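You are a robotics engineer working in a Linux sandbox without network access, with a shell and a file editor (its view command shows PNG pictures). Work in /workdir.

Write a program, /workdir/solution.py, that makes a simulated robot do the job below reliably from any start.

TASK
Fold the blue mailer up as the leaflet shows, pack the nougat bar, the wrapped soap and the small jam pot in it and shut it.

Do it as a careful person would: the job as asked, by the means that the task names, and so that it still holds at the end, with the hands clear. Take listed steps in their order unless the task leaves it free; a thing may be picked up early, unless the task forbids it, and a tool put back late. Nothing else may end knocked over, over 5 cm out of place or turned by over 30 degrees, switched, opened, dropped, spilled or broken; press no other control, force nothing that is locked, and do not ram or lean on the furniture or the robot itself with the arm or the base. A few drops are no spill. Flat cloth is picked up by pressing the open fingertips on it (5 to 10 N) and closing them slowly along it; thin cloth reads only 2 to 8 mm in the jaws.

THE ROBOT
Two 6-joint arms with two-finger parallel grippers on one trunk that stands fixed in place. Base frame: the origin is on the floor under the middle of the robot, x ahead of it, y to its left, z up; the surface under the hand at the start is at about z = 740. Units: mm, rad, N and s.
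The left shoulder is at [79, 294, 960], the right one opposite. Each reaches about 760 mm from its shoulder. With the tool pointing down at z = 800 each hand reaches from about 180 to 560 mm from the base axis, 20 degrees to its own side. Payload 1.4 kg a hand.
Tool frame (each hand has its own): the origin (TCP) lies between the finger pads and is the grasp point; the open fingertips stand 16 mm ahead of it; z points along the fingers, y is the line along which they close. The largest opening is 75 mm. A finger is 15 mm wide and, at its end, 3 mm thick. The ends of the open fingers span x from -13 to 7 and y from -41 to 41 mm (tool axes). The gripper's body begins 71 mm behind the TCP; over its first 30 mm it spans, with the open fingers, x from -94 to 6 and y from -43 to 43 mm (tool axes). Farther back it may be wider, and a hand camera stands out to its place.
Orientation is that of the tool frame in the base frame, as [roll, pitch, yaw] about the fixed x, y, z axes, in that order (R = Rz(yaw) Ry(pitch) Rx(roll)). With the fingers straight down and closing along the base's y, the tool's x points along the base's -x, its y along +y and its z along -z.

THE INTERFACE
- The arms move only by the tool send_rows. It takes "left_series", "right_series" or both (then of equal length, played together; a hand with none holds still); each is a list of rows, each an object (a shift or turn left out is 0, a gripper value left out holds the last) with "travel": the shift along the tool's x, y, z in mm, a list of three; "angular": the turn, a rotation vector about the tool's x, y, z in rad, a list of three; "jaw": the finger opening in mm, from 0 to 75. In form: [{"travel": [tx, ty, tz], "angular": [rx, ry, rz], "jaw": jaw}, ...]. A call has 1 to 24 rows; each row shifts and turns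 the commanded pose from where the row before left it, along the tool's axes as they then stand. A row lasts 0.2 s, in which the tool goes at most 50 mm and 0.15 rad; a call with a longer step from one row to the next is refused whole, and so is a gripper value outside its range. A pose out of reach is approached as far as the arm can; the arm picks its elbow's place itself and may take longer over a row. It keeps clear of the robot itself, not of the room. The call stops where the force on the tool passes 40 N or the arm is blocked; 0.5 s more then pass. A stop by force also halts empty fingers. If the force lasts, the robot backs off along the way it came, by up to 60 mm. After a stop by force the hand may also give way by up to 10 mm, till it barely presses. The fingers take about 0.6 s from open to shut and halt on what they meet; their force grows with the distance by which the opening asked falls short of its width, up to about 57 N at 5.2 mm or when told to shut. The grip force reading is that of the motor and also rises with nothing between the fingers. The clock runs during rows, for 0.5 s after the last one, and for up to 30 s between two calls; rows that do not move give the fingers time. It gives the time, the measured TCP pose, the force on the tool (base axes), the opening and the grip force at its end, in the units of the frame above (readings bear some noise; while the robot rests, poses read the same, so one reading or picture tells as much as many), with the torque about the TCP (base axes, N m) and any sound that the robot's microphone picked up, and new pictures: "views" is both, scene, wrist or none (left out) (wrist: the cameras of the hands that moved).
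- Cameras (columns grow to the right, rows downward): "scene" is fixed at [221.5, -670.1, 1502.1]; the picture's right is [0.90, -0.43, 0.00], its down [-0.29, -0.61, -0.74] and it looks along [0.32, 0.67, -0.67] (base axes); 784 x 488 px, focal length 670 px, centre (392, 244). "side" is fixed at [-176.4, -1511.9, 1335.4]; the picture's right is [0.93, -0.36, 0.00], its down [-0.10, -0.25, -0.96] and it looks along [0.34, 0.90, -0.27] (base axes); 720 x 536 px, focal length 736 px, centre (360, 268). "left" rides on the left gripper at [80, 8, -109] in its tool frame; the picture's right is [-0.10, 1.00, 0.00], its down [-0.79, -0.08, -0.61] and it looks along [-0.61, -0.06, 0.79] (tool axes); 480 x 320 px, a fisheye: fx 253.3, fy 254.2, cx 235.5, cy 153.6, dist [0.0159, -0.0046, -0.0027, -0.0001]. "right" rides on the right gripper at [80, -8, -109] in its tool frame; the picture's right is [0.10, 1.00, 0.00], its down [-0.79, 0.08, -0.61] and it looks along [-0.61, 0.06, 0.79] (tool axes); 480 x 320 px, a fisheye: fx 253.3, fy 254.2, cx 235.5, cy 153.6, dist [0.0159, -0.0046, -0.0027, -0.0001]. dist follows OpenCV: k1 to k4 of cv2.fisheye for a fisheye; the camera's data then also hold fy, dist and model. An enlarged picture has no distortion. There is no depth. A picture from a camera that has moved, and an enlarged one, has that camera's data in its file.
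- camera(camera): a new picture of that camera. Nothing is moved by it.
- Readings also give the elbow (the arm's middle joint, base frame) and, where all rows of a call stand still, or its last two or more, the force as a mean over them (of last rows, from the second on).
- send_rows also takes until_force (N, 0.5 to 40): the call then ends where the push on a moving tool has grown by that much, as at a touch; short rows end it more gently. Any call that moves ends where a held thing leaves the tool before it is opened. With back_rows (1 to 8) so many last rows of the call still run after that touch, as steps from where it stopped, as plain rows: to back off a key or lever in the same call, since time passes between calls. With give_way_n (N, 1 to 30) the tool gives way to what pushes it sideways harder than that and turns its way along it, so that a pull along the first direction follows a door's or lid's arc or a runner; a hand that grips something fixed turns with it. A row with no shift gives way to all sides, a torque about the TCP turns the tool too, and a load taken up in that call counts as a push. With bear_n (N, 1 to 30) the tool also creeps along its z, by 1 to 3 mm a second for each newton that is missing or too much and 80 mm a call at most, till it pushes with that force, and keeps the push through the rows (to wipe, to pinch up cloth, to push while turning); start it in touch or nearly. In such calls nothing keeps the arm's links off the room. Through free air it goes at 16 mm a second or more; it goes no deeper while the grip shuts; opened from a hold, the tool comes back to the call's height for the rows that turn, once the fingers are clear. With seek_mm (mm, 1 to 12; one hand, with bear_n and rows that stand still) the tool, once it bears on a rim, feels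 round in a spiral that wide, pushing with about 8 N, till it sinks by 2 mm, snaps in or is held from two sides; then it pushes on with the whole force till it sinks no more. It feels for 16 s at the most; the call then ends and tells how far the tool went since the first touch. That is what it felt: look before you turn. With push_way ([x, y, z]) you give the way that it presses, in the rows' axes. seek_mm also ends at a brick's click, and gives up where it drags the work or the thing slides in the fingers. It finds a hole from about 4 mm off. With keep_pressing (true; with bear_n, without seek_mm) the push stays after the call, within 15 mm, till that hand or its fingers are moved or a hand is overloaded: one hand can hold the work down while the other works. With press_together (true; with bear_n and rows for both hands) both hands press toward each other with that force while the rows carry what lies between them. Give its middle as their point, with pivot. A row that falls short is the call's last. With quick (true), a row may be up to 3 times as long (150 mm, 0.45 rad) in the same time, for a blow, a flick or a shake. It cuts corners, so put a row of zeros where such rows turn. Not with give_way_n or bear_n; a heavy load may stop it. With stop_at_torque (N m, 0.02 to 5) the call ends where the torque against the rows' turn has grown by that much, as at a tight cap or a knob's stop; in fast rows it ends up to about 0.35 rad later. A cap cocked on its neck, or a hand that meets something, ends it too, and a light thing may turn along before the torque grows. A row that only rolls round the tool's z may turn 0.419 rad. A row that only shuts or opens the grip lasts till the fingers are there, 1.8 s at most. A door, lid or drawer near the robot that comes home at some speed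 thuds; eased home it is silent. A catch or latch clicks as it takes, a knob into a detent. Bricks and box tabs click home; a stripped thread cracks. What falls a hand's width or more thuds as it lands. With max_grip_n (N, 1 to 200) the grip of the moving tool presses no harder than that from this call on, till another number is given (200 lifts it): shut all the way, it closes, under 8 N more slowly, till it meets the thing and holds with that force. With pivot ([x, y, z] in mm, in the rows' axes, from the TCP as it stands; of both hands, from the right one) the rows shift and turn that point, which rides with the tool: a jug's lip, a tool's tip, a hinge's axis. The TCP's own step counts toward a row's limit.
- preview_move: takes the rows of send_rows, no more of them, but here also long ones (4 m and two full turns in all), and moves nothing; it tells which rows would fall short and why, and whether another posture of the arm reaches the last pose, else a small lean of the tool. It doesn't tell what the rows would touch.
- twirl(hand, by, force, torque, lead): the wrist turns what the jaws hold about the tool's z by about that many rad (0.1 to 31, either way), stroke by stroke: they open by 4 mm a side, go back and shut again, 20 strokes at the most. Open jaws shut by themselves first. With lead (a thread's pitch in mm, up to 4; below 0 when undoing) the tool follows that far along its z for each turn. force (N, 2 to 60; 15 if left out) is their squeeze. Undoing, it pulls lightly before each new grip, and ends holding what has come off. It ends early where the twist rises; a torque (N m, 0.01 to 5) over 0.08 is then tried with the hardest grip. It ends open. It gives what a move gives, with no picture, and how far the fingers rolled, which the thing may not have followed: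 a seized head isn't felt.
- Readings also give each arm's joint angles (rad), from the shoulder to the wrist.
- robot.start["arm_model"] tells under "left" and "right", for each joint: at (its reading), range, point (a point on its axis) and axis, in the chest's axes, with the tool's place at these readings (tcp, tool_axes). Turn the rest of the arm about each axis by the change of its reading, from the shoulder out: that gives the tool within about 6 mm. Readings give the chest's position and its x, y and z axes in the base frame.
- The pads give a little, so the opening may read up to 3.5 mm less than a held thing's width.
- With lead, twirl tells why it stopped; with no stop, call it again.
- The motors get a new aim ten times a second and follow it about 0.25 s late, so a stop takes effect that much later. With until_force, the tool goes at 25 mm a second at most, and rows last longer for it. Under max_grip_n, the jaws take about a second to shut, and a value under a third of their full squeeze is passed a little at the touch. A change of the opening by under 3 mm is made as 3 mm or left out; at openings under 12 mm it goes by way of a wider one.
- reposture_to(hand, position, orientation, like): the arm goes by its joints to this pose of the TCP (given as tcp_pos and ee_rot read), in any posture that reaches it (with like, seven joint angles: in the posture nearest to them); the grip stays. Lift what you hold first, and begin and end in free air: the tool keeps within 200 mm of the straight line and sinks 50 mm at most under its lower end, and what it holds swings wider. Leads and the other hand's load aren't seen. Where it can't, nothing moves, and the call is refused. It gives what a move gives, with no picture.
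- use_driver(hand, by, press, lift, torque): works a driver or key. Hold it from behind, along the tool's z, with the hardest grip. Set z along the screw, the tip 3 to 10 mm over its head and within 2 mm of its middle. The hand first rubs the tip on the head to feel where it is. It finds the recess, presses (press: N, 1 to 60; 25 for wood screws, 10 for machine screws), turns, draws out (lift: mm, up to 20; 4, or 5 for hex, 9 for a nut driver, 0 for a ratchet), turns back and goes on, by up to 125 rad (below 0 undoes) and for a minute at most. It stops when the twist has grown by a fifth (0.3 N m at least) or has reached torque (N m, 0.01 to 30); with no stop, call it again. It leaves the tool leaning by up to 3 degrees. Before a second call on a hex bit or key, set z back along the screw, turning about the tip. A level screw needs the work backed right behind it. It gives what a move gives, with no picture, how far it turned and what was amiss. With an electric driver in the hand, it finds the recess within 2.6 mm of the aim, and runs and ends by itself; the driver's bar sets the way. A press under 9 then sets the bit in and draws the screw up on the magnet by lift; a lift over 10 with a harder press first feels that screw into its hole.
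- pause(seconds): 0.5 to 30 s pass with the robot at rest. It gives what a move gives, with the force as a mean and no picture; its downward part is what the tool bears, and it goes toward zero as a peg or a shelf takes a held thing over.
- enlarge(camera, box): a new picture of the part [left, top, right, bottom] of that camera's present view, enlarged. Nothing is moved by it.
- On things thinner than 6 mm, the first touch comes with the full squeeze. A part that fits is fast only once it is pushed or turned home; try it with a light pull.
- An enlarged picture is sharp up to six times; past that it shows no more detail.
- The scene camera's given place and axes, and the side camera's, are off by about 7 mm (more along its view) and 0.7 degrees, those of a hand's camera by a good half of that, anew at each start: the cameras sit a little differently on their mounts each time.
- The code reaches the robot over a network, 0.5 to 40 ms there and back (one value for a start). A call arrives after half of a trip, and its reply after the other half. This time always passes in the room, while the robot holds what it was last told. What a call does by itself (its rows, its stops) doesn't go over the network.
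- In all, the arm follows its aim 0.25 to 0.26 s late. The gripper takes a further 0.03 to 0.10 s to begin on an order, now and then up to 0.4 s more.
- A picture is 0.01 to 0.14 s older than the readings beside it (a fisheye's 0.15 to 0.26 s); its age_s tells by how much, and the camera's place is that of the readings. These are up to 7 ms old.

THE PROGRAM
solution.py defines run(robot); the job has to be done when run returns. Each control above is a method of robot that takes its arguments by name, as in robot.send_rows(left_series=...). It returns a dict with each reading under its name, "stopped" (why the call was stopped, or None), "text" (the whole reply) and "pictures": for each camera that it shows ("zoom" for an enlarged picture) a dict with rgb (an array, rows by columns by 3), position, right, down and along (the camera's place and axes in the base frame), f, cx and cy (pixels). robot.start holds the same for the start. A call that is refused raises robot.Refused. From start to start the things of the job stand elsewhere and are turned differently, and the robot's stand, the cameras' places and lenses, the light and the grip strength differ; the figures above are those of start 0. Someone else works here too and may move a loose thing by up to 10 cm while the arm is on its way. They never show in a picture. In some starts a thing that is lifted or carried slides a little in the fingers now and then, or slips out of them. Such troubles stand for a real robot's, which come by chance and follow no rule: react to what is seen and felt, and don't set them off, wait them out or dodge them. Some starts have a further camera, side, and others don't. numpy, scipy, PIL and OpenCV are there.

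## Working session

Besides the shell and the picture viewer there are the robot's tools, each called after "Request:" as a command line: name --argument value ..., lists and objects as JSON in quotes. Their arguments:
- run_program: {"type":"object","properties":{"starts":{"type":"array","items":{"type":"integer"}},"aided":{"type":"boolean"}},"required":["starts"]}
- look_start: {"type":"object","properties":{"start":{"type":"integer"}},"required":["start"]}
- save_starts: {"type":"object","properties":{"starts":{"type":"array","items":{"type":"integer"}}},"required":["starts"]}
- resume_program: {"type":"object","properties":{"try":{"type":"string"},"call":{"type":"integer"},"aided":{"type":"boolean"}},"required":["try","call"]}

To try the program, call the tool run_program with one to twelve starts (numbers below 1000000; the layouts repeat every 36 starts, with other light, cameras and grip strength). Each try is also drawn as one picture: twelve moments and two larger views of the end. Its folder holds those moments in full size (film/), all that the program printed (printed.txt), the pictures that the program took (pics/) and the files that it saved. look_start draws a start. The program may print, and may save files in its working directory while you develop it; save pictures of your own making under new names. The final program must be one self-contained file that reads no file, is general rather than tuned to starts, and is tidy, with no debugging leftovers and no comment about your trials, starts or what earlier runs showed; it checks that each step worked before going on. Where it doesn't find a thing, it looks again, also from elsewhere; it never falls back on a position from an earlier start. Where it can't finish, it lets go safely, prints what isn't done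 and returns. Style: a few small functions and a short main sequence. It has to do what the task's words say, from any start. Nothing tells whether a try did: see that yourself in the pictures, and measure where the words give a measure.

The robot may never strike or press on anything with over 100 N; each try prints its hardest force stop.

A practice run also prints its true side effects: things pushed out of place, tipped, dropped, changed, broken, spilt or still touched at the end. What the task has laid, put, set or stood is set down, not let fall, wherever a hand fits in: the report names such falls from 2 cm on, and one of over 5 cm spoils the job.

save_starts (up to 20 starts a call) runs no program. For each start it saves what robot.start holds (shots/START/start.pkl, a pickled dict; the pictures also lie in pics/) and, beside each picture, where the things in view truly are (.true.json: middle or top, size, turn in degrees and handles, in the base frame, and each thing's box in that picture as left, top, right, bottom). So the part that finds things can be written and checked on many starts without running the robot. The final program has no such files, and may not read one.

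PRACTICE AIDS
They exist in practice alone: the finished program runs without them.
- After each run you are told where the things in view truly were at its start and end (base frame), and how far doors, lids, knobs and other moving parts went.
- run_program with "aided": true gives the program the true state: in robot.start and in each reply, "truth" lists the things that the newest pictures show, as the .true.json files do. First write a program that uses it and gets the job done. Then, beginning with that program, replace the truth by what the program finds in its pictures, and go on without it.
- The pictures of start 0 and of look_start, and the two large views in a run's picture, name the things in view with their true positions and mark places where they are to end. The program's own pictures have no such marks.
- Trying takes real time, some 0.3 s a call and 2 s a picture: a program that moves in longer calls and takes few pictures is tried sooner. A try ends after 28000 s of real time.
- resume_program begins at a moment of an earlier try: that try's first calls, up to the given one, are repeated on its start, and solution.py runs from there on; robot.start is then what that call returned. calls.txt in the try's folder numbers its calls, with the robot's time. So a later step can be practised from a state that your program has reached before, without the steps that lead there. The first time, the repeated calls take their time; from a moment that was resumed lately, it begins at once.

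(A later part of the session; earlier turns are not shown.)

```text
start 207: the program ran to its end; ended at 539 s after 352 calls; force stops 1, the hardest at 40 N; side effects: none; picture: runs/084_start207/film.png
truly, at the start (base frame, mm): blue mailer middle [424.0, -146.0, 741.0], turned -40.0 degrees; nougat bar middle [572.0, 187.0, 748.0], turned 148.0 degrees; blue mailer inside top [426.0, -143.0, 743.0], turned -40.0 degrees; wrapped soap middle [340.0, 123.0, 750.0], turned 9.0 degrees; small jam pot middle [447.0, 122.0, 755.0], turned -174.0 degrees; blue mailer left front ear middle [281.0, -137.0, 741.0], turned to -0.0 degrees (shut 90.0, open 0.0); blue mailer left wall top middle [303.0, -44.0, 741.0], turned to 0.0 degrees (shut 90.0, open 0.0); blue mailer left inner wall middle [278.0, -23.0, 741.0], turned to 0.0 degrees (shut 90.0, open 0.0); blue mailer left outer wall middle [329.0, -66.0, 741.0], turned to -0.0 degrees (shut 90.0, open 0.0); blue mailer left back ear middle [391.0, -6.0, 741.0], turned to 0.0 degrees (shut 90.0, open 0.0); blue mailer front wall middle [368.0, -212.0, 741.0], turned to 0.0 degrees (shut 90.0, open 0.0); blue mailer back wall middle [480.0, -79.0, 741.0], turned to -0.0 degrees (shut 90.0, open 0.0); blue mailer left lid wing middle [455.0, 54.0, 741.0], turned to 0.0 degrees (shut 90.0, open 0.0); blue mailer right front ear middle [456.0, -285.0, 741.0], turned to -0.0 degrees (shut 90.0, open 0.0); blue mailer lid middle [535.0, -14.0, 741.0], turned to -0.0 degrees (shut 90.0, open 0.0); blue mailer right outer wall middle [518.0, -226.0, 741.0], turned to -0.0 degrees (shut 90.0, open 0.0)
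truly, at the end (base frame, mm): blue mailer right wall top middle [385.0, -174.0, 803.0], turned to 81.7 degrees (shut 90.0, open 0.0); blue mailer right outer wall middle [385.0, -177.0, 772.0], turned to 89.6 degrees (shut 90.0, open 0.0); blue mailer right inner wall middle [385.0, -170.0, 773.0], turned to 97.5 degrees (shut 90.0, open 0.0); blue mailer right lid wing middle [384.0, -164.0, 780.0], turned to 94.0 degrees (shut 90.0, open 0.0); blue mailer lid middle [386.0, -83.0, 803.0], turned to 88.7 degrees (shut 90.0, open 0.0); blue mailer tuck flap middle [331.0, -83.0, 776.0], turned to 90.9 degrees (shut 90.0, open 0.0); blue mailer front wall middle [328.0, -83.0, 772.0], turned to 89.1 degrees (shut 90.0, open 0.0); blue mailer back wall middle [441.0, -84.0, 772.0], turned to 91.3 degrees (shut 90.0, open 0.0); blue mailer left wall top middle [386.0, 7.0, 803.0], turned to 80.2 degrees (shut 90.0, open 0.0); blue mailer left outer wall middle [386.0, 10.0, 772.0], turned to 89.6 degrees (shut 90.0, open 0.0); blue mailer left lid wing middle [385.0, -7.0, 781.0], turned to 103.3 degrees (shut 90.0, open 0.0); blue mailer left inner wall middle [386.0, 3.0, 774.0], turned to 99.0 degrees (shut 90.0, open 0.0)
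truly, parts that move: blue mailer left front ear turns from 90 (shut) to 0 (open) degrees: -0 at the start, -2.5 to 166.6 on the way, 89.5 at the end; blue mailer left wall top turns from 90 (shut) to 0 (open) degrees: 0 at the start, -0.5 to 80.3 on the way, 80.2 at the end; blue mailer left inner wall turns from 90 (shut) to 0 (open) degrees: 0 at the start, -0.1 to 124.5 on the way, 99 at the end; blue mailer left outer wall turns from 90 (shut) to 0 (open) degrees: -0 at the start, -3.1 to 90.5 on the way, 89.6 at the end; blue mailer left back ear turns from 90 (shut) to 0 (open) degrees: 0 at the start, -1.7 to 171.9 on the way, 89.5 at the end; blue mailer front wall turns from 90 (shut) to 0 (open) degrees: 0 at the start, 0 to 137.9 on the way, 89.1 at the end; blue mailer back wall turns from 90 (shut) to 0 (open) degrees: -0 at the start, -2 to 92.4 on the way, 91.3 at the end; blue mailer left lid wing turns from 90 (shut) to 0 (open) degrees: 0 at the start, 0 to 172 on the way, 103.3 at the end
The mailer is folded, packed and shut.

start 208: the program ran to its end; ended at 536 s after 341 calls; force stops 0; side effects: none; picture: runs/084_start208/film.png
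truly, at the start (base frame, mm): blue mailer middle [446.0, -189.0, 741.0], turned -73.0 degrees; nougat bar middle [519.0, 48.0, 748.0], turned -75.0 degrees; blue mailer inside top [450.0, -188.0, 743.0], turned -73.0 degrees; wrapped soap middle [701.0, 28.0, 750.0], turned -56.0 degrees; small jam pot middle [445.0, 53.0, 755.0], turned -178.0 degrees; blue mailer front wall middle [363.0, -214.0, 741.0], turned to 0.0 degrees (shut 90.0, open 0.0); blue mailer left front ear middle [331.0, -104.0, 741.0], turned to -0.0 degrees (shut 90.0, open 0.0); blue mailer right front ear middle [398.0, -324.0, 742.0], turned to 0.0 degrees (shut 90.0, open 0.0); blue mailer left inner wall middle [391.0, -6.0, 742.0], turned to 0.0 degrees (shut 90.0, open 0.0); blue mailer left outer wall middle [410.0, -70.0, 742.0], turned to 0.0 degrees (shut 90.0, open 0.0); blue mailer left wall top middle [401.0, -38.0, 742.0], turned to 0.0 degrees (shut 90.0, open 0.0); blue mailer right outer wall middle [482.0, -308.0, 742.0], turned to 0.0 degrees (shut 90.0, open 0.0); blue mailer back wall middle [530.0, -164.0, 742.0], turned to -0.0 degrees (shut 90.0, open 0.0); blue mailer right wall top middle [492.0, -340.0, 742.0], turned to 0.0 degrees (shut 90.0, open 0.0); blue mailer left back ear middle [495.0, -54.0, 741.0], turned to 0.0 degrees (shut 90.0, open 0.0); blue mailer right back ear middle [562.0, -274.0, 742.0], turned to 0.0 degrees (shut 90.0, open 0.0)
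truly, at the end (base frame, mm): blue mailer right wall top middle [397.0, -181.0, 803.0], turned to 81.9 degrees (shut 90.0, open 0.0); blue mailer right outer wall middle [397.0, -184.0, 772.0], turned to 89.6 degrees (shut 90.0, open 0.0); blue mailer right lid wing middle [397.0, -172.0, 780.0], turned to 91.8 degrees (shut 90.0, open 0.0); blue mailer right inner wall middle [397.0, -177.0, 773.0], turned to 97.3 degrees (shut 90.0, open 0.0); blue mailer lid middle [397.0, -91.0, 803.0], turned to 88.7 degrees (shut 90.0, open 0.0); blue mailer tuck flap middle [342.0, -91.0, 775.0], turned to 90.9 degrees (shut 90.0, open 0.0); blue mailer front wall middle [339.0, -91.0, 772.0], turned to 89.1 degrees (shut 90.0, open 0.0); blue mailer back wall middle [452.0, -90.0, 772.0], turned to 91.3 degrees (shut 90.0, open 0.0); blue mailer left wall top middle [395.0, 0.0, 803.0], turned to 80.3 degrees (shut 90.0, open 0.0); blue mailer left lid wing middle [395.0, -14.0, 781.0], turned to 103.3 degrees (shut 90.0, open 0.0); blue mailer left outer wall middle [395.0, 3.0, 772.0], turned to 89.6 degrees (shut 90.0, open 0.0)
truly, parts that move: blue mailer front wall turns from 90 (shut) to 0 (open) degrees: 0 at the start, 0 to 138 on the way, 89.1 at the end; blue mailer left front ear turns from 90 (shut) to 0 (open) degrees: -0 at the start, -2.5 to 167.1 on the way, 89.5 at the end; blue mailer right front ear turns from 90 (shut) to 0 (open) degrees: 0 at the start, -2.5 to 172 on the way, 89.5 at the end; blue mailer left inner wall turns from 90 (shut) to 0 (open) degrees: 0 at the start, 0 to 124.7 on the way, 98.9 at the end; blue mailer left outer wall turns from 90 (shut) to 0 (open) degrees: 0 at the start, -3.6 to 90.5 on the way, 89.6 at the end; blue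 mailer left wall top turns from 90 (shut) to 0 (open) degrees: 0 at the start, -0.4 to 80.6 on the way, 80.3 at the end; blue mailer right outer wall turns from 90 (shut) to 0 (open) degrees: 0 at the start, -1.1 to 90.4 on the way, 89.6 at the end; blue mailer back wall turns from 90 (shut) to 0 (open) degrees: -0 at the start, -2.7 to 137.1 on the way, 91.3 at the end
The mailer is folded, packed and shut.

start 211: the program ran to its end; ended at 281 s after 188 calls; force stops 1, the hardest at 40 N; side effects: none; picture: runs/084_start211/film.png
truly, at the start (base frame, mm): blue mailer middle [470.0, -162.0, 741.0], turned -65.0 degrees; nougat bar middle [624.0, 239.0, 748.0], turned 172.0 degrees; blue mailer inside top [474.0, -160.0, 743.0], turned -65.0 degrees; wrapped soap middle [580.0, 126.0, 750.0], turned -58.0 degrees; small jam pot middle [476.0, 186.0, 755.0], turned 5.0 degrees; blue mailer left front ear middle [343.0, -95.0, 741.0], turned to -0.0 degrees (shut 90.0, open 0.0); blue mailer left outer wall middle [417.0, -50.0, 741.0], turned to -0.0 degrees (shut 90.0, open 0.0); blue mailer front wall middle [392.0, -199.0, 741.0], turned to 0.0 degrees (shut 90.0, open 0.0); blue mailer left wall top middle [402.0, -19.0, 741.0], turned to 0.0 degrees (shut 90.0, open 0.0); blue mailer left inner wall middle [388.0, 11.0, 741.0], turned to 0.0 degrees (shut 90.0, open 0.0); blue mailer left back ear middle [498.0, -21.0, 741.0], turned to 0.0 degrees (shut 90.0, open 0.0); blue mailer right front ear middle [442.0, -302.0, 741.0], turned to -0.0 degrees (shut 90.0, open 0.0); blue mailer back wall middle [549.0, -125.0, 741.0], turned to -0.0 degrees (shut 90.0, open 0.0); blue mailer right outer wall middle [523.0, -274.0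, 741.0], turned to -0.0 degrees (shut 90.0, open 0.0); blue mailer left lid wing middle [582.0, 7.0, 741.0], turned to 0.0 degrees (shut 90.0, open 0.0); blue mailer right wall top middle [537.0, -305.0, 741.0], turned to 0.0 degrees (shut 90.0, open 0.0)
truly, at the end (base frame, mm): blue mailer middle [407.0, -175.0, 742.0], turned -117.0 degrees; nougat bar middle [624.0, 239.0, 748.0], turned 172.0 degrees; blue mailer inside top [411.0, -176.0, 743.0], turned -117.0 degrees; wrapped soap middle [580.0, 126.0, 750.0], turned -58.0 degrees; small jam pot middle [476.0, 186.0, 755.0], turned 5.0 degrees; blue mailer right lid wing middle [440.0, -308.0, 853.0], turned to 0.3 degrees (shut 90.0, open 0.0); blue mailer right inner wall middle [321.0, -345.0, 744.0], turned to 1.3 degrees (shut 90.0, open 0.0); blue mailer right wall top middle [336.0, -315.0, 742.0], turned to 1.2 degrees (shut 90.0, open 0.0); blue mailer right back ear middle [414.0, -307.0, 769.0], turned to -1.2 degrees (shut 90.0, open 0.0); blue mailer right front ear middle [292.0, -245.0, 766.0], turned to -1.2 degrees (shut 90.0, open 0.0); blue mailer right outer wall middle [352.0, -285.0, 742.0], turned to 0.5 degrees (shut 90.0, open 0.0); blue mailer tuck flap middle [508.0, -225.0, 931.0], turned to 0.4 degrees (shut 90.0, open 0.0); blue mailer lid middle [487.0, -215.0, 853.0], turned to 0.2 degrees (shut 90.0, open 0.0); blue mailer back wall middle [466.0, -204.0, 771.0], turned to 73.3 degrees (shut 90.0, open 0.0); blue mailer front wall middle [343.0, -142.0, 768.0], turned to 59.7 degrees (shut 90.0, open 0.0); blue mailer left lid wing middle [535.0, -122.0, 853.0], turned to 0.0 degrees (shut 90.0, open 0.0)
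truly, parts that move: blue mailer left front ear turns from 90 (shut) to 0 (open) degrees: -0 at the start, -2.7 to 165.8 on the way, 85 at the end; blue mailer left outer wall turns from 90 (shut) to 0 (open) degrees: -0 at the start, -4.4 to 13.8 on the way, -0 at the end; blue mailer front wall turns from 90 (shut) to 0 (open) degrees: 0 at the start, 0 to 138.2 on the way, 59.7 at the end; blue mailer left wall top turns from 90 (shut) to 0 (open) degrees: 0 at the start, -0.3 to 148.2 on the way, 79.9 at the end; blue mailer left inner wall turns from 90 (shut) to 0 (open) degrees: 0 at the start, -0.1 to 13.7 on the way, 0.5 at the end; blue mailer left back ear turns from 90 (shut) to 0 (open) degrees: 0 at the start, -0.6 to 171.9 on the way, 87.7 at the end; blue mailer right front ear turns from 90 (shut) to 0 (open) degrees: -0 at the start, -2.8 to -0 on the way, -1.2 at the end; blue mailer back wall turns from 90 (shut) to 0 (open) degrees: -0 at the start, -1.6 to 92.2 on the way, 73.3 at the end
Stopped: the left wall did not roll over. Not done: folding it, packing the goods, shutting the lid
```

```bash
cd /workdir; for d in runs/084_*; do echo $d; grep -E "FAIL|CRASH|END|passed its limit|out of reach" $d/log.txt | cut -c1-200; done; tail -22 runs/084_start205/log.txt | cut -c1-220
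```

```text
runs/084_start182
   TEXT 98 right hand out of reach, approached as far as the arm can: row 3 (row 3: the arm would meet the robot's body; short by 27.0 mm and 0.0 rad)
END bar[386,-81,11]y2t0 soap[385,-39,13]y180t0 pot[380,-129,18]y73t0
runs/084_start183
   TEXT 107 right hand out of reach, approached as far as the arm can: row 2 (row 2: the arm would meet the robot's body; short by 4.0 mm and 0.052 rad)
END bar[391,-87,11]y-180t0 soap[393,-41,13]y179t0 pot[385,-134,18]y23t0
runs/084_start189
END bar[399,-84,11]y-1t0 soap[401,-42,13]y-1t0 pot[391,-131,18]y-30t0
runs/084_start200
END bar[395,-84,11]y-179t0 soap[394,-42,13]y-180t0 pot[388,-132,18]y-85t0
runs/084_start201
END bar[409,-89,11]y0t0 soap[411,-43,13]y-1t0 pot[402,-136,18]y2t0
runs/084_start203
END bar[412,-88,11]y0t0 soap[415,-43,13]y-1t0 pot[405,-133,18]y43t0
runs/084_start204
END bar[426,-93,11]y-179t0 soap[416,-43,13]y-180t0 pot[424,-135,18]y144t0
runs/084_start205
   TEXT 291 stopped in row 5 (right hand): the force on the tool passed its limit at 45 N (the readings are from after the stop); the commanded pose is now the me
FAIL Blocked('the right hand met something')
END bar[395,-187,11]y143t0 soap[418,-146,13]y142t0 pot[357,-223,18]y131t0
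runs/084_start207
   TEXT 102 stopped in row 2 (right hand): the force on the tool passed its limit at 40 N (the readings are from after the stop); the commanded pose is now the me
END bar[389,-86,11]y179t0 soap[381,-39,13]y-1t0 pot[379,-132,18]y-149t0
runs/084_start208
END bar[400,-91,11]y0t0 soap[400,-47,13]y0t0 pot[389,-137,18]y-142t0
runs/084_start211
   TEXT 84 stopped in row 8 (right hand): the force on the tool passed its limit at 40 N (the readings are from after the stop); the commanded pose is now the me
END bar[624,239,8]y172t0 soap[580,126,10]y-58t0 pot[476,186,15]y5t0
runs/084_start214
   TEXT 84 stopped in row 9 (right hand): the force on the tool passed its limit at 40 N (the readings are from after the stop); the commanded pose is now the me
   TEXT 95 stopped in row 10 (right hand): the force on the tool passed its limit at 40 N (the readings are from after the stop); the commanded pose is now the m
END bar[394,-86,11]y-179t0 soap[396,-39,13]y-179t0 pot[390,-132,18]y-20t0
  LOOK 15 l pack n=177/292 d [ 0.  0.  1.  0.  0. -0.] box 386,-186,-37.7 l=2.6(-0.9) | 392,-184,0] y-37 t0
282 l 433 pack to -8,-0,89 e 1,2,-0 F -7,3,-2 w 29.2 g7 | bar[389,-182,92]y142t0 soap[415,-148,13]y142t0 pot[361,-216,18]y131t0
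283 l 435 pack to 0,-0,17 e 2,0,1 F 3,-1,0 w 29.2 g7 | bar[394,-188,21]y143t1 soap[415,-148,13]y142t0 pot[361,-216,18]y131t0
284 l 436 pack to 0,-0,9 e 1,0,1 F -3,1,1 w 29.2 g7 | bar[395,-187,12]y143t1 soap[415,-148,13]y142t0 pot[361,-216,18]y131t0
285 l 438 pack to 0,-0,19 e 2,0,-3 F -1,1,-2 w 36.1 g0 | bar[395,-187,11]y143t0 soap[418,-146,13]y142t0 pot[357,-222,18]y131t0
286 l 441 pack to -30,175,129 e 1,-1,-2 F 5,-1,0 w 36.1 g0 | bar[395,-187,11]y143t0 soap[418,-146,13]y142t0 pot[357,-222,18]y131t0
SAVED shut_mailer at call 286
287 l 444 shut_mailer to -436,405,205 e 2,-1,-1 F -2,-2,-4 w 36.1 g0 | rwt=81 riw=98 bw=89 fw=89 [392,-184,0] y-37 t0
288 r 446 shut_mailer to -28,-110,130 e 1,0,-0 F -0,-4,-2 w 27.6 g0 | rwt=81 riw=98 fw=89 bw=89 lwt=81 [392,-184,0] y-37 t0
  LOOK 16 r shut_mailer n=164/286 d [ 1.  0.  3.  3. -2. -0.] box 387,-189,-36.9 l=3.5(-0.9) | 392,-184,0] y-37 t0
   TEXT 291 stopped in row 5 (right hand): the force on the tool passed its limit at 45 N (the readings are from after the stop); the commanded pose is now the me
291 r 449 hold_side to -5,-89,33 e 0,0,0 F -5,-5,14 w 27.4 g0 | rwt=81 riw=98 fw=89 bw=89 liw=98 lwt=81 [392,-184,0] y-37 t0
FAIL Blocked('the right hand met something')
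END bar[395,-187,11]y143t0 soap[418,-146,13]y142t0 pot[357,-223,18]y131t0
   SNAP 17 rwt=81 riw=98 fw=89 bw=89 liw=98 lwt=81 [392,-184,0] y-37 t0
   SNAP 18 rwt=81 riw=98 fw=89 bw=89 liw=98 lwt=81 [392,-184,0] y-37 t0
296 l 451 let_go to -435,408,282 e -1,-1,-1 F 0,-3,-3 w 64.2 g0 | rwt=81 riw=98 fw=89 bw=89 liw=98 lwt=81 [392,-184,0] y-37 t0
297 r 452 let_go to -25,-89,107 e -1,-2,-2 F 0,-1,-3 w 55.5 g0 | rwt=81 riw=98 fw=89 bw=89 lwt=81 liw=98 [392,-184,0] y-37 t0
298 l 453 let_go to -453,432,281 e 0,-1,-0 F -1,-3,-3 w 64.2 g0 | rwt=81 riw=98 fw=89 bw=89 lwt=81 liw=98 [392,-184,0] y-37 t0
299 l 454 let_go to -432,414,203 e 1,-1,1 F 1,5,1 w 64.2 g0 | rwt=81 riw=98 fw=89 bw=89 lwt=81 liw=98 [392,-184,0] y-37 t0
300 r 455 let_go to -8,-113,155 e -0,-0,-2 F 0,0,-2 w 55.5 g0 | rwt=81 riw=98 fw=89 bw=89 lwt=81 [392,-184,0] y-37 t0
301 r 456 let_go to 48,-226,209 e 0,-2,-1 F -5,-1,-2 w 55.5 g0 | rwt=81 riw=98 bw=89 fw=89 lwt=81 [392,-184,0] y-37 t0
```

```bash
cd /workdir; sed -n '/SAVED stroke_back/,$p' runs/084_start211/log.txt | cut -c1-220; echo; sed -n '/SAVED stroke_back/,/SAVED fold_ears_right/p' runs/084_start208/log.txt | cut -c1-220
```

```text
SAVED stroke_back_wall at call 163
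164 l 245 stroke_back_wall to 38,73,96 e -0,-0,1 F -8,1,4 w 0.0 g41 | fw=90 lfe=87 bw=59 [397,-171,0] y-27 t0
165 l 246 stroke_back_wall to 38,73,63 e -4,-0,-0 F -4,1,9 w 0.0 g41 | fw=90 lfe=87 bw=60 [397,-171,0] y-27 t0
166 l 247 stroke_back_wall to 12,73,53 e -7,-1,-7 F 3,-0,5 w 0.0 g41 | lfe=87 lbe=95 fw=90 bw=92 [397,-171,0] y-27 t0
167 l 249 stroke_back_wall to -8,153,128 e -0,1,0 F 3,-0,-3 w 0.0 g41 | fw=90 lfe=86 bw=77 [397,-171,0] y-27 t0
SAVED raise_side_left at call 167
168 l 254 raise_side to -8,125,24 e 3,-2,1 F 6,-3,-2 w 0.0 g41 | lfe=34 fw=90 [396,-169,0] y-25 t0
169 l 256 raise_side to -8,255,135 e 1,1,-3 F -5,-2,-0 w 0.0 g42 | fw=90 bw=76 lfe=66 [396,-169,0] y-25 t0
170 r 257 raise_side to -61,-66,56 e 2,-3,-2 F 2,1,4 w 2.5 g60 | fw=91 rwt=7 bw=76 riw=4 lfe=66 [394,-181,33] y-27 t13
171 l 259 raise_side to -8,185,57 e 1,4,-3 F 5,2,-2 w 0.0 g41 | fw=90 rwt=7 lfe=66 bw=76 riw=4 [394,-181,33] y-27 t13
172 r 260 raise_side to -61,-55,34 e 6,3,2 F -2,-3,4 w 2.5 g60 | liw=14 fw=87 lwt=21 low=14 lfe=67 bw=75 [404,-173,3] y-27 t1
173 r 262 raise_side to -61,-55,33 e 5,3,1 F 1,1,10 w 2.5 g60 | liw=13 fw=88 lwt=25 low=13 lfe=68 bw=75 [404,-173,1] y-27 t0
174 l 263 raise_side to -8,119,80 e 2,4,-0 F 2,2,0 w 69.1 g1 | liw=10 fw=88 lfe=68 lwt=85 low=8 [404,-173,1] y-27 t0
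175 l 265 raise_side to -8,71,58 e 1,4,1 F -4,2,3 w 69.1 g0 | lfe=93 liw=9 fw=88 lbe=92 low=4 lwt=145 bw=75 [404,-173,0] y-27 t0
176 l 267 raise_side to -8,77,17 e 2,-7,4 F -8,2,3 w 35.8 g0 | lfe=104 liw=7 fw=88 lwt=148 bw=75 [404,-173,0] y-27 t0
177 l 268 squeeze_side to -8,90,13 e -1,0,-2 F 4,-2,-1 w 11.4 g0 | lfe=86 fw=88 lwt=80 bw=75 [404,-173,0] y-27 t0
178 l 270 squeeze_side to -8,90,15 e -1,2,-2 F -1,1,-1 w 2.1 g60 | lfe=86 fw=88 lwt=80 bw=75 [404,-174,1] y-27 t0
END bar[624,239,8]y172t0 soap[580,126,10]y-58t0 pot[476,186,15]y5t0
   SNAP 11 lfe=86 fw=88 lwt=80 bw=75 [404,-174,1] y-27 t0
   SNAP 12 lfe=86 fw=88 lwt=80 bw=75 [404,-174,1] y-27 t0
183 l 272 let_go to -28,90,89 e 2,-1,-3 F 1,0,-2 w 30.1 g0 | fw=88 lfe=85 lwt=80 [404,-173,0] y-27 t0
184 r 273 let_go to -61,-72,109 e 1,-1,1 F 2,1,-1 w 30.4 g0 | lfe=85 fw=60 lwt=80 bw=73 [407,-175,1] y-27 t0
185 l 274 let_go to -41,117,156 e 0,-0,-5 F 2,-0,-3 w 30.1 g0 | fw=60 lfe=85 [407,-175,1] y-27 t0
186 l 277 let_go to -343,475,209 e -1,2,-1 F -2,-3,-3 w 30.1 g0 | fw=60 bw=73 lfe=85 [407,-175,1] y-27 t0
187 r 278 let_go to -49,-99,155 e 1,-1,-1 F -1,-0,-1 w 30.4 g0 | fw=60 bw=73 lfe=85 [407,-175,1] y-27 t0
188 r 281 let_go to -5,-250,209 e 1,0,-0 F -4,0,-2 w 30.4 g0 | bw=73 fw=60 [407,-175,1] y-27 t0

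SAVED stroke_back_wall at call 142
143 l 217 stroke_back_wall to 38,73,96 e -0,1,1 F -3,1,2 w 0.0 g41 | fw=90 bw=58 [389,-182,0] y-26 t0
144 l 218 stroke_back_wall to 38,73,63 e -3,1,-2 F -6,2,9 w 0.0 g40 | fw=90 bw=60 [389,-181,0] y-26 t0
145 l 220 stroke_back_wall to 12,73,53 e -8,1,-9 F -1,0,4 w 0.0 g41 | lbe=93 fw=90 bw=92 [389,-182,0] y-26 t0
146 l 222 stroke_back_wall to -8,153,128 e 1,1,-0 F -1,-1,-2 w 0.0 g40 | fw=90 bw=76 [389,-182,1] y-26 t0
SAVED raise_side_left at call 146
147 l 227 raise_side to -8,125,24 e -1,1,-0 F 6,-3,-3 w 0.0 g40 | fw=90 [389,-181,1] y-26 t0
148 l 229 raise_side to -8,255,135 e 0,1,2 F -6,-3,1 w 0.0 g41 | fw=90 bw=76 [389,-181,1] y-26 t0
149 r 230 raise_side to -57,-66,57 e 1,-3,-0 F 2,2,0 w 2.4 g54 | fw=90 rwt=6 bw=76 riw=5 [385,-189,36] y-26 t14
150 l 232 raise_side to -8,185,57 e -1,1,-1 F 2,0,0 w 0.0 g41 | fw=90 rwt=6 bw=76 [385,-189,36] y-27 t14
151 r 234 raise_side to -57,-55,34 e 2,0,2 F -2,-3,1 w 2.4 g54 | liw=7 lwt=8 fw=89 low=26 bw=75 [391,-181,4] y-26 t2
152 r 235 raise_side to -57,-54,33 e 1,-1,-0 F -1,-3,12 w 2.4 g54 | liw=7 fw=90 lwt=8 low=28 bw=75 [390,-182,1] y-26 t0
153 l 237 raise_side to -8,119,80 e 0,3,1 F -1,1,1 w 69.3 g0 | liw=6 lwt=7 fw=90 low=83 [390,-182,1] y-26 t0
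154 l 238 raise_side to -8,71,58 e 1,2,4 F 4,3,-0 w 69.3 g0 | lwt=49 liw=13 fw=90 lbe=95 bw=75 [390,-182,1] y-26 t0
155 l 240 raise_side to -8,77,17 e 8,-2,11 F -7,4,11 w 35.1 g4 | liw=95 lwt=47 lbe=93 fw=90 bw=75 [390,-182,0] y-26 t0
156 l 242 squeeze_side to -8,90,13 e 10,-4,8 F 3,-3,4 w 15.3 g34 | liw=121 lwt=48 fw=90 bw=76 [390,-182,0] y-26 t0
157 l 243 squeeze_side to -8,90,15 e 10,-1,6 F -2,1,2 w 8.7 g54 | liw=125 lwt=54 fw=90 bw=76 [390,-182,1] y-26 t0
158 r 244 release_front to -57,-54,33 e -1,-1,0 F -0,-1,-1 w 40.5 g0 | liw=124 lwt=55 fw=90 bw=77 [391,-183,2] y-26 t1
159 r 245 release_front to -57,-135,119 e 1,-1,1 F 4,2,-1 w 40.5 g0 | liw=124 lwt=55 fw=90 bw=78 [391,-183,2] y-26 t1
160 l 246 carry to -17,91,21 e 3,0,3 F -4,3,1 w 8.1 g53 | liw=124 lwt=56 fw=90 bw=78 [401,-180,4] y-11 t2
161 l 247 carry to -8,90,15 e 2,1,4 F 1,-2,15 w 8.1 g53 | liw=123 lwt=56 fw=90 bw=79 [401,-180,1] y-10 t1
SAVED fold_ears_right at call 161
```

```bash
cd /workdir; sed -n '/SAVED take_front/,/SAVED stroke_back/p' runs/084_start211/log.txt | cut -c1-200
```

```text
SAVED take_front_wall at call 67
68 r 75 slide_blank to -0,-190,6 e 1,-2,1 F -7,4,2 w 56.0 g0 |  [470,-162,0] y25 t0
69 r 76 slide_blank to -0,-190,1 e -2,-1,-1 F -2,1,15 w 55.9 g0 |  [470,-162,1] y25 t0
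70 r 79 slide_blank to 0,-190,1 e 9,-6,-1 F 7,2,16 w 55.8 g0 |  [451,-185,1] y16 t0
71 r 80 slide_blank to 0,-190,51 e -0,1,0 F -1,-0,-2 w 56.0 g0 |  [448,-185,1] y16 t0
72 r 82 refind_blank to 0,0,160 e -1,1,-1 F -2,0,-3 w 72.0 g0 |  [448,-185,1] y16 t0
  LOOK 1 r refind_blank n=209/254 d [-0. -0.  1. -0. -2.  0.] box 450,-192,15.1 f=0.1(0.0) | 448,-185,1] y16 t0
77 r 88 hover_at_front to -83,-25,45 e -0,1,1 F 2,-1,-0 w 72.0 g0 |  [448,-185,1] y16 t0
  LOOK 2 r hover_at_front n=106/170 d [-0. -0.  0.  0.  1.  0.] box 450,-191,15.1 f=1.3(0.0) | 448,-185,1] y16 t0
80 r 90 pry_front to -83,-25,4 e -1,1,2 F -0,-1,2 w 72.0 g0 |  [448,-185,1] y16 t0
81 r 91 pry_front to -83,-25,-0 e -3,1,-1 F -2,1,13 w 71.8 g0 |  [448,-185,1] y16 t0
82 r 92 pry_front to -83,-25,-0 e -7,1,-5 F -4,2,28 w 71.7 g0 |  [448,-185,0] y16 t0
83 r 98 pry_front to -82,-25,-0 e -6,1,-5 F -2,0,27 w 67.1 g10 |  [448,-185,0] y16 t0
   TEXT 84 stopped in row 8 (right hand): the force on the tool passed its limit at 40 N (the readings are from after the stop); the commanded pose is now the me
84 r 100 pry_front to -86,-26,13 e 0,0,0 F 2,1,4 w 62.0 g0 | fw=5 [448,-185,1] y16 t0
85 r 101 take_front_wall to -86,-26,13 e -4,0,2 F -3,1,6 w 74.8 g0 | fw=5 [449,-185,1] y16 t0
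86 r 102 take_front_wall to -86,-26,38 e 1,2,-5 F 1,1,-1 w 75.0 g0 | fw=5 [449,-185,1] y16 t0
87 r 103 hover_at_front to -83,-25,45 e 3,3,-4 F 4,-1,-2 w 72.0 g0 | fw=5 [449,-185,1] y16 t0
  LOOK 3 r hover_at_front n=102/170 d [ 0.  0. -0.  0. -0.  0.] box 450,-191,15.1 f=3.7(5.2) | 449,-185,1] y16 t0
91 r 106 pry_front to -83,-25,4 e 1,1,2 F -2,-0,2 w 72.0 g0 | fw=5 [449,-185,1] y16 t0
92 r 108 pry_front to -83,-25,-0 e -3,2,-1 F -5,1,12 w 71.8 g0 | fw=5 [449,-185,0] y16 t0
93 r 109 pry_front to -83,-25,-0 e -6,1,-4 F -4,1,27 w 71.7 g0 | fw=5 [449,-185,0] y16 t0
94 r 115 pry_front to -82,-25,-0 e -4,1,-4 F -4,3,27 w 67.2 g9 | fw=5 [449,-185,0] y16 t0
95 r 118 pry_front to -78,-25,19 e 10,2,-12 F 5,1,17 w 36.0 g0 | fw=6 [449,-185,1] y16 t0
96 r 119 pry_front to -78,-25,19 e -5,1,-1 F 1,1,23 w 73.9 g0 | fw=6 [448,-185,1] y16 t0
97 r 120 hover_at_front to -83,-25,45 e 0,-0,-1 F 3,-0,-1 w 71.8 g0 | fw=6 [450,-185,1] y16 t0
  LOOK 4 r hover_at_front n=102/169 d [-0. -0.  1.  1.  1. -0.] box 452,-190,15.2 f=6.0(5.9) | 450,-185,1] y16 t0
100 r 122 pry_front to -83,-25,4 e 0,1,1 F -1,-0,1 w 71.8 g0 | fw=6 [450,-185,1] y16 t0
101 r 124 pry_front to -83,-25,-0 e -3,2,-1 F -4,1,12 w 71.6 g0 | fw=6 [450,-185,0] y16 t0
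102 r 125 pry_front to -83,-25,-0 e -6,2,-5 F -4,4,28 w 71.5 g0 | fw=6 [450,-185,0] y16 t0
103 r 131 pry_front to -82,-25,-0 e -4,2,-4 F -5,2,27 w 66.9 g10 | fw=6 [450,-185,0] y16 t0
104 r 134 pry_front to -78,-25,19 e 4,3,-8 F 4,0,16 w 44.5 g0 | fw=9 [453,-183,1] y16 t0
105 r 135 pry_front to -78,-25,19 e -7,3,-0 F 1,2,21 w 73.5 g0 | fw=9 [453,-183,1] y16 t0
106 r 136 hover_at_front to -83,-25,45 e 0,0,-1 F 5,-0,-2 w 74.6 g0 | fw=9 [455,-183,1] y16 t0
  LOOK 5 r hover_at_front n=103/167 d [-0. -0.  0.  5.  1. -0.] box 456,-188,15.4 f=10.7(9.1) | 455,-183,1] y16 t0
109 r 139 pry_front to -83,-25,4 e 2,-0,1 F -1,-1,2 w 74.6 g0 | fw=9 [455,-183,1] y16 t0
110 r 140 pry_front to -83,-25,0 e -2,0,-1 F -0,0,12 w 74.4 g0 | fw=9 [455,-183,0] y16 t0
111 r 141 pry_front to -83,-25,0 e -6,0,-4 F -1,2,27 w 74.2 g0 | fw=9 [455,-183,0] y16 t0
112 r 147 pry_front to -82,-25,0 e -6,-0,-5 F -2,1,28 w 68.5 g14 | fw=9 [454,-183,0] y16 t0
113 r 150 pry_front to -78,-25,19 e -1,1,-5 F 1,2,19 w 57.8 g6 | fw=44 [456,-182,0] y16 t0
114 r 151 pry_front to -78,-25,19 e -7,1,-1 F -2,2,24 w 73.6 g0 | fw=19 [456,-182,1] y16 t0
115 r 152 hover_at_front to -83,-25,45 e 0,1,-0 F 4,-0,-2 w 71.7 g0 | fw=19 [457,-182,1] y16 t0
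  LOOK 6 r hover_at_front n=101/166 d [-0.  0. -0.  3. -0.  0.] box 459,-187,15.3 f=19.3(18.9) | 457,-182,1] y16 t0
118 r 155 pinch_front to -98,-25,6 e -0,1,0 F -1,1,3 w 39.7 g0 | fw=19 [457,-182,1] y16 t0
119 r 156 pinch_front to -93,-25,5 e -1,0,-0 F -3,0,1 w 39.7 g0 | fw=19 [457,-182,1] y16 t0
120 r 158 lift to -95,-25,7 e -0,0,-1 F 0,0,4 w 29.7 g10 | fw=21 [457,-182,0] y16 t0
121 r 160 lift to -94,-25,16 e -2,1,-3 F 0,-0,2 w 23.6 g10 | fw=28 [455,-182,0] y16 t0
122 r 162 lift to -67,-25,41 e -1,-1,-3 F -3,-0,3 w 2.8 g28 | fw=74 [458,-183,1] y16 t0
123 r 163 pinch_front to -58,-25,44 e -0,-1,-2 F -5,1,1 w 2.8 g28 | fw=85 [459,-182,2] y16 t1
  LOOK 7 r pinch_front n=76/109 d [ 1.  0. -1.  1. -2. -0.] box 460,-189,15.1 f=87.0(85.0) | 459,-182,2] y16 t1
SAVED crease_walls at call 125
126 r 168 crease_walls to -142,103,256 e -3,-3,-2 F 4,-1,1 w 2.8 g27 | fw=27 [333,-48,210] y20 t49
127 l 170 crease_walls to 88,200,0 e -0,1,-0 F 4,2,2 w 70.0 g0 | fw=27 [333,-48,210] y20 t49
128 l 172 crease_walls to 88,100,0 e -1,1,-1 F -0,2,0 w 70.0 g0 | fw=27 [333,-48,210] y19 t49
129 l 173 crease_walls to 88,100,0 e -0,0,-1 F 1,-0,1 w 2.1 g60 | fw=28 [334,-49,211] y19 t48
130 l 177 crease_walls to -129,100,125 e 8,1,7 F 3,-0,-2 w 2.0 g60 | lbe=4 fw=138 bw=8 [318,-108,282] y20 t79
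131 l 182 crease_walls to 84,100,-33 e -1,0,0 F 3,-1,2 w 2.0 g60 | fw=18 [323,-47,203] y20 t55
132 l 187 crease_walls to 27,100,-8 e -9,-1,18 F -0,-1,7 w 2.1 g60 | fw=42 low=-4 [325,-53,207] y22 t38
134 l 195 crease_walls to 67,100,30 e 1,-0,1 F -3,-1,-5 w 2.0 g60 | fw=32 bw=68 [332,-48,209] y19 t45
135 l 196 crease_walls to 67,100,30 e 1,-1,1 F 1,1,3 w 60.4 g0 | fw=32 bw=68 [333,-49,209] y18 t45
136 l 197 crease_walls to 67,190,30 e -0,-2,-1 F 2,-1,-1 w 60.4 g0 | fw=32 bw=68 [334,-49,210] y18 t45
137 l 200 crease_walls to 231,355,-150 e -0,-2,1 F -0,-1,1 w 60.4 g0 | fw=32 bw=68 [334,-49,210] y18 t45
SAVED lay_down at call 137
138 r 204 lay_down to -58,-25,45 e 1,0,1 F -3,-1,2 w 2.5 g60 | fw=88 bw=67 [409,-275,4] y-12 t2
139 r 205 lay_down to -77,-25,38 e 1,-0,-1 F 2,0,-2 w 35.5 g0 | fw=60 bw=67 [412,-275,0] y-12 t0
140 r 206 regrasp_front to -103,-55,88 e -1,-1,1 F 3,-0,0 w 35.5 g0 | fw=60 bw=67 [412,-275,0] y-12 t0
  LOOK 8 r regrasp_front n=97/114 d [ 0.  0. -2.  2.  1.  0.] box 412,-280,-12.5 f=58.0(59.5) b=66.8(66.9) l=1.0(0.5) | 412,-275,0] y-12 t0
143 r 209 regrasp_front to -72,-55,29 e -3,-1,0 F -3,0,2 w 44.5 g0 | fw=60 bw=67 [412,-275,0] y-12 t0
144 r 211 regrasp_front to -68,-55,31 e 2,-2,1 F -4,1,3 w 2.4 g60 | fw=68 bw=67 [414,-276,1] y-12 t0
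145 r 212 lay_down to -56,-55,33 e 2,-1,1 F -3,0,9 w 2.4 g60 | fw=89 bw=67 [414,-275,0] y-12 t0
146 r 213 lay_down to -56,-55,33 e 4,-1,1 F 2,3,18 w 2.4 g60 | fw=89 bw=67 [414,-275,1] y-12 t0
SAVED fold_ears_left at call 146
147 l 217 fold_ears to -78,138,125 e -1,-0,0 F 4,-2,1 w 0.0 g41 | fw=89 bw=67 [414,-275,1] y-12 t0
  LOOK 9 l fold_ears n=201/222 d [-0. -0. -1.  3. -2.  1.] box 412,-282,-12.2 b=65.7(67.0) l=1.7(?) | 414,-275,1] y-12 t0
151 l 220 fold_ears to -78,98,35 e -0,1,1 F 1,0,1 w 0.0 g42 | fw=89 bw=67 [414,-275,1] y-12 t0
152 l 224 fold_ears to -29,63,35 e 2,1,-1 F -1,4,1 w 0.0 g41 | lfe=146 fw=89 bw=67 [414,-275,1] y-12 t0
153 l 225 fold_ears to -46,57,35 e -1,-1,-1 F -0,5,1 w 0.0 g41 | lfe=166 fw=89 bw=67 [411,-273,1] y-10 t0
154 l 227 fold_ears to -11,109,105 e -1,1,-3 F -6,5,-1 w 0.0 g41 | fw=89 lfe=87 [411,-273,0] y-10 t0
155 l 231 fold_ears to 56,212,103 e -2,-1,-1 F 4,-1,-1 w 0.0 g41 | fw=89 bw=67 [411,-273,0] y-10 t0
  LOOK 10 l fold_ears n=127/141 d [ 1. -0.  8. -0.  4. -1.] box 413,-278,-9.8 b=67.0(67.0) l=0.7(?) lfe=87.0(?) | 411,-273,0] y-10 t0
158 l 234 fold_ears to 81,124,15 e 2,2,1 F -9,6,5 w 0.0 g41 | lbe=4 fw=89 lfe=87 [411,-273,1] y-10 t0
159 l 237 fold_ears to 62,52,24 e -2,-1,0 F -7,5,2 w 0.0 g41 | lbe=172 bw=58 fw=90 lfe=87 [411,-273,0] y-10 t0
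160 l 238 fold_ears to 40,65,99 e -0,-0,-1 F 6,-5,-2 w 0.0 g41 | fw=90 lfe=87 bw=58 [411,-273,0] y-10 t0
161 l 239 fold_tray to 40,195,129 e 0,1,-0 F 5,-2,-2 w 0.0 g41 | fw=90 bw=58 [411,-273,0] y-10 t0
162 r 241 carry to -103,63,36 e 2,2,1 F 2,1,0 w 2.4 g60 | fw=89 lfe=87 bw=59 [397,-170,2] y-27 t2
163 r 242 carry to -61,-55,33 e 1,1,1 F -1,-4,11 w 2.4 g59 | fw=90 lfe=87 bw=59 [397,-171,0] y-27 t0
SAVED stroke_back_wall at call 163
```

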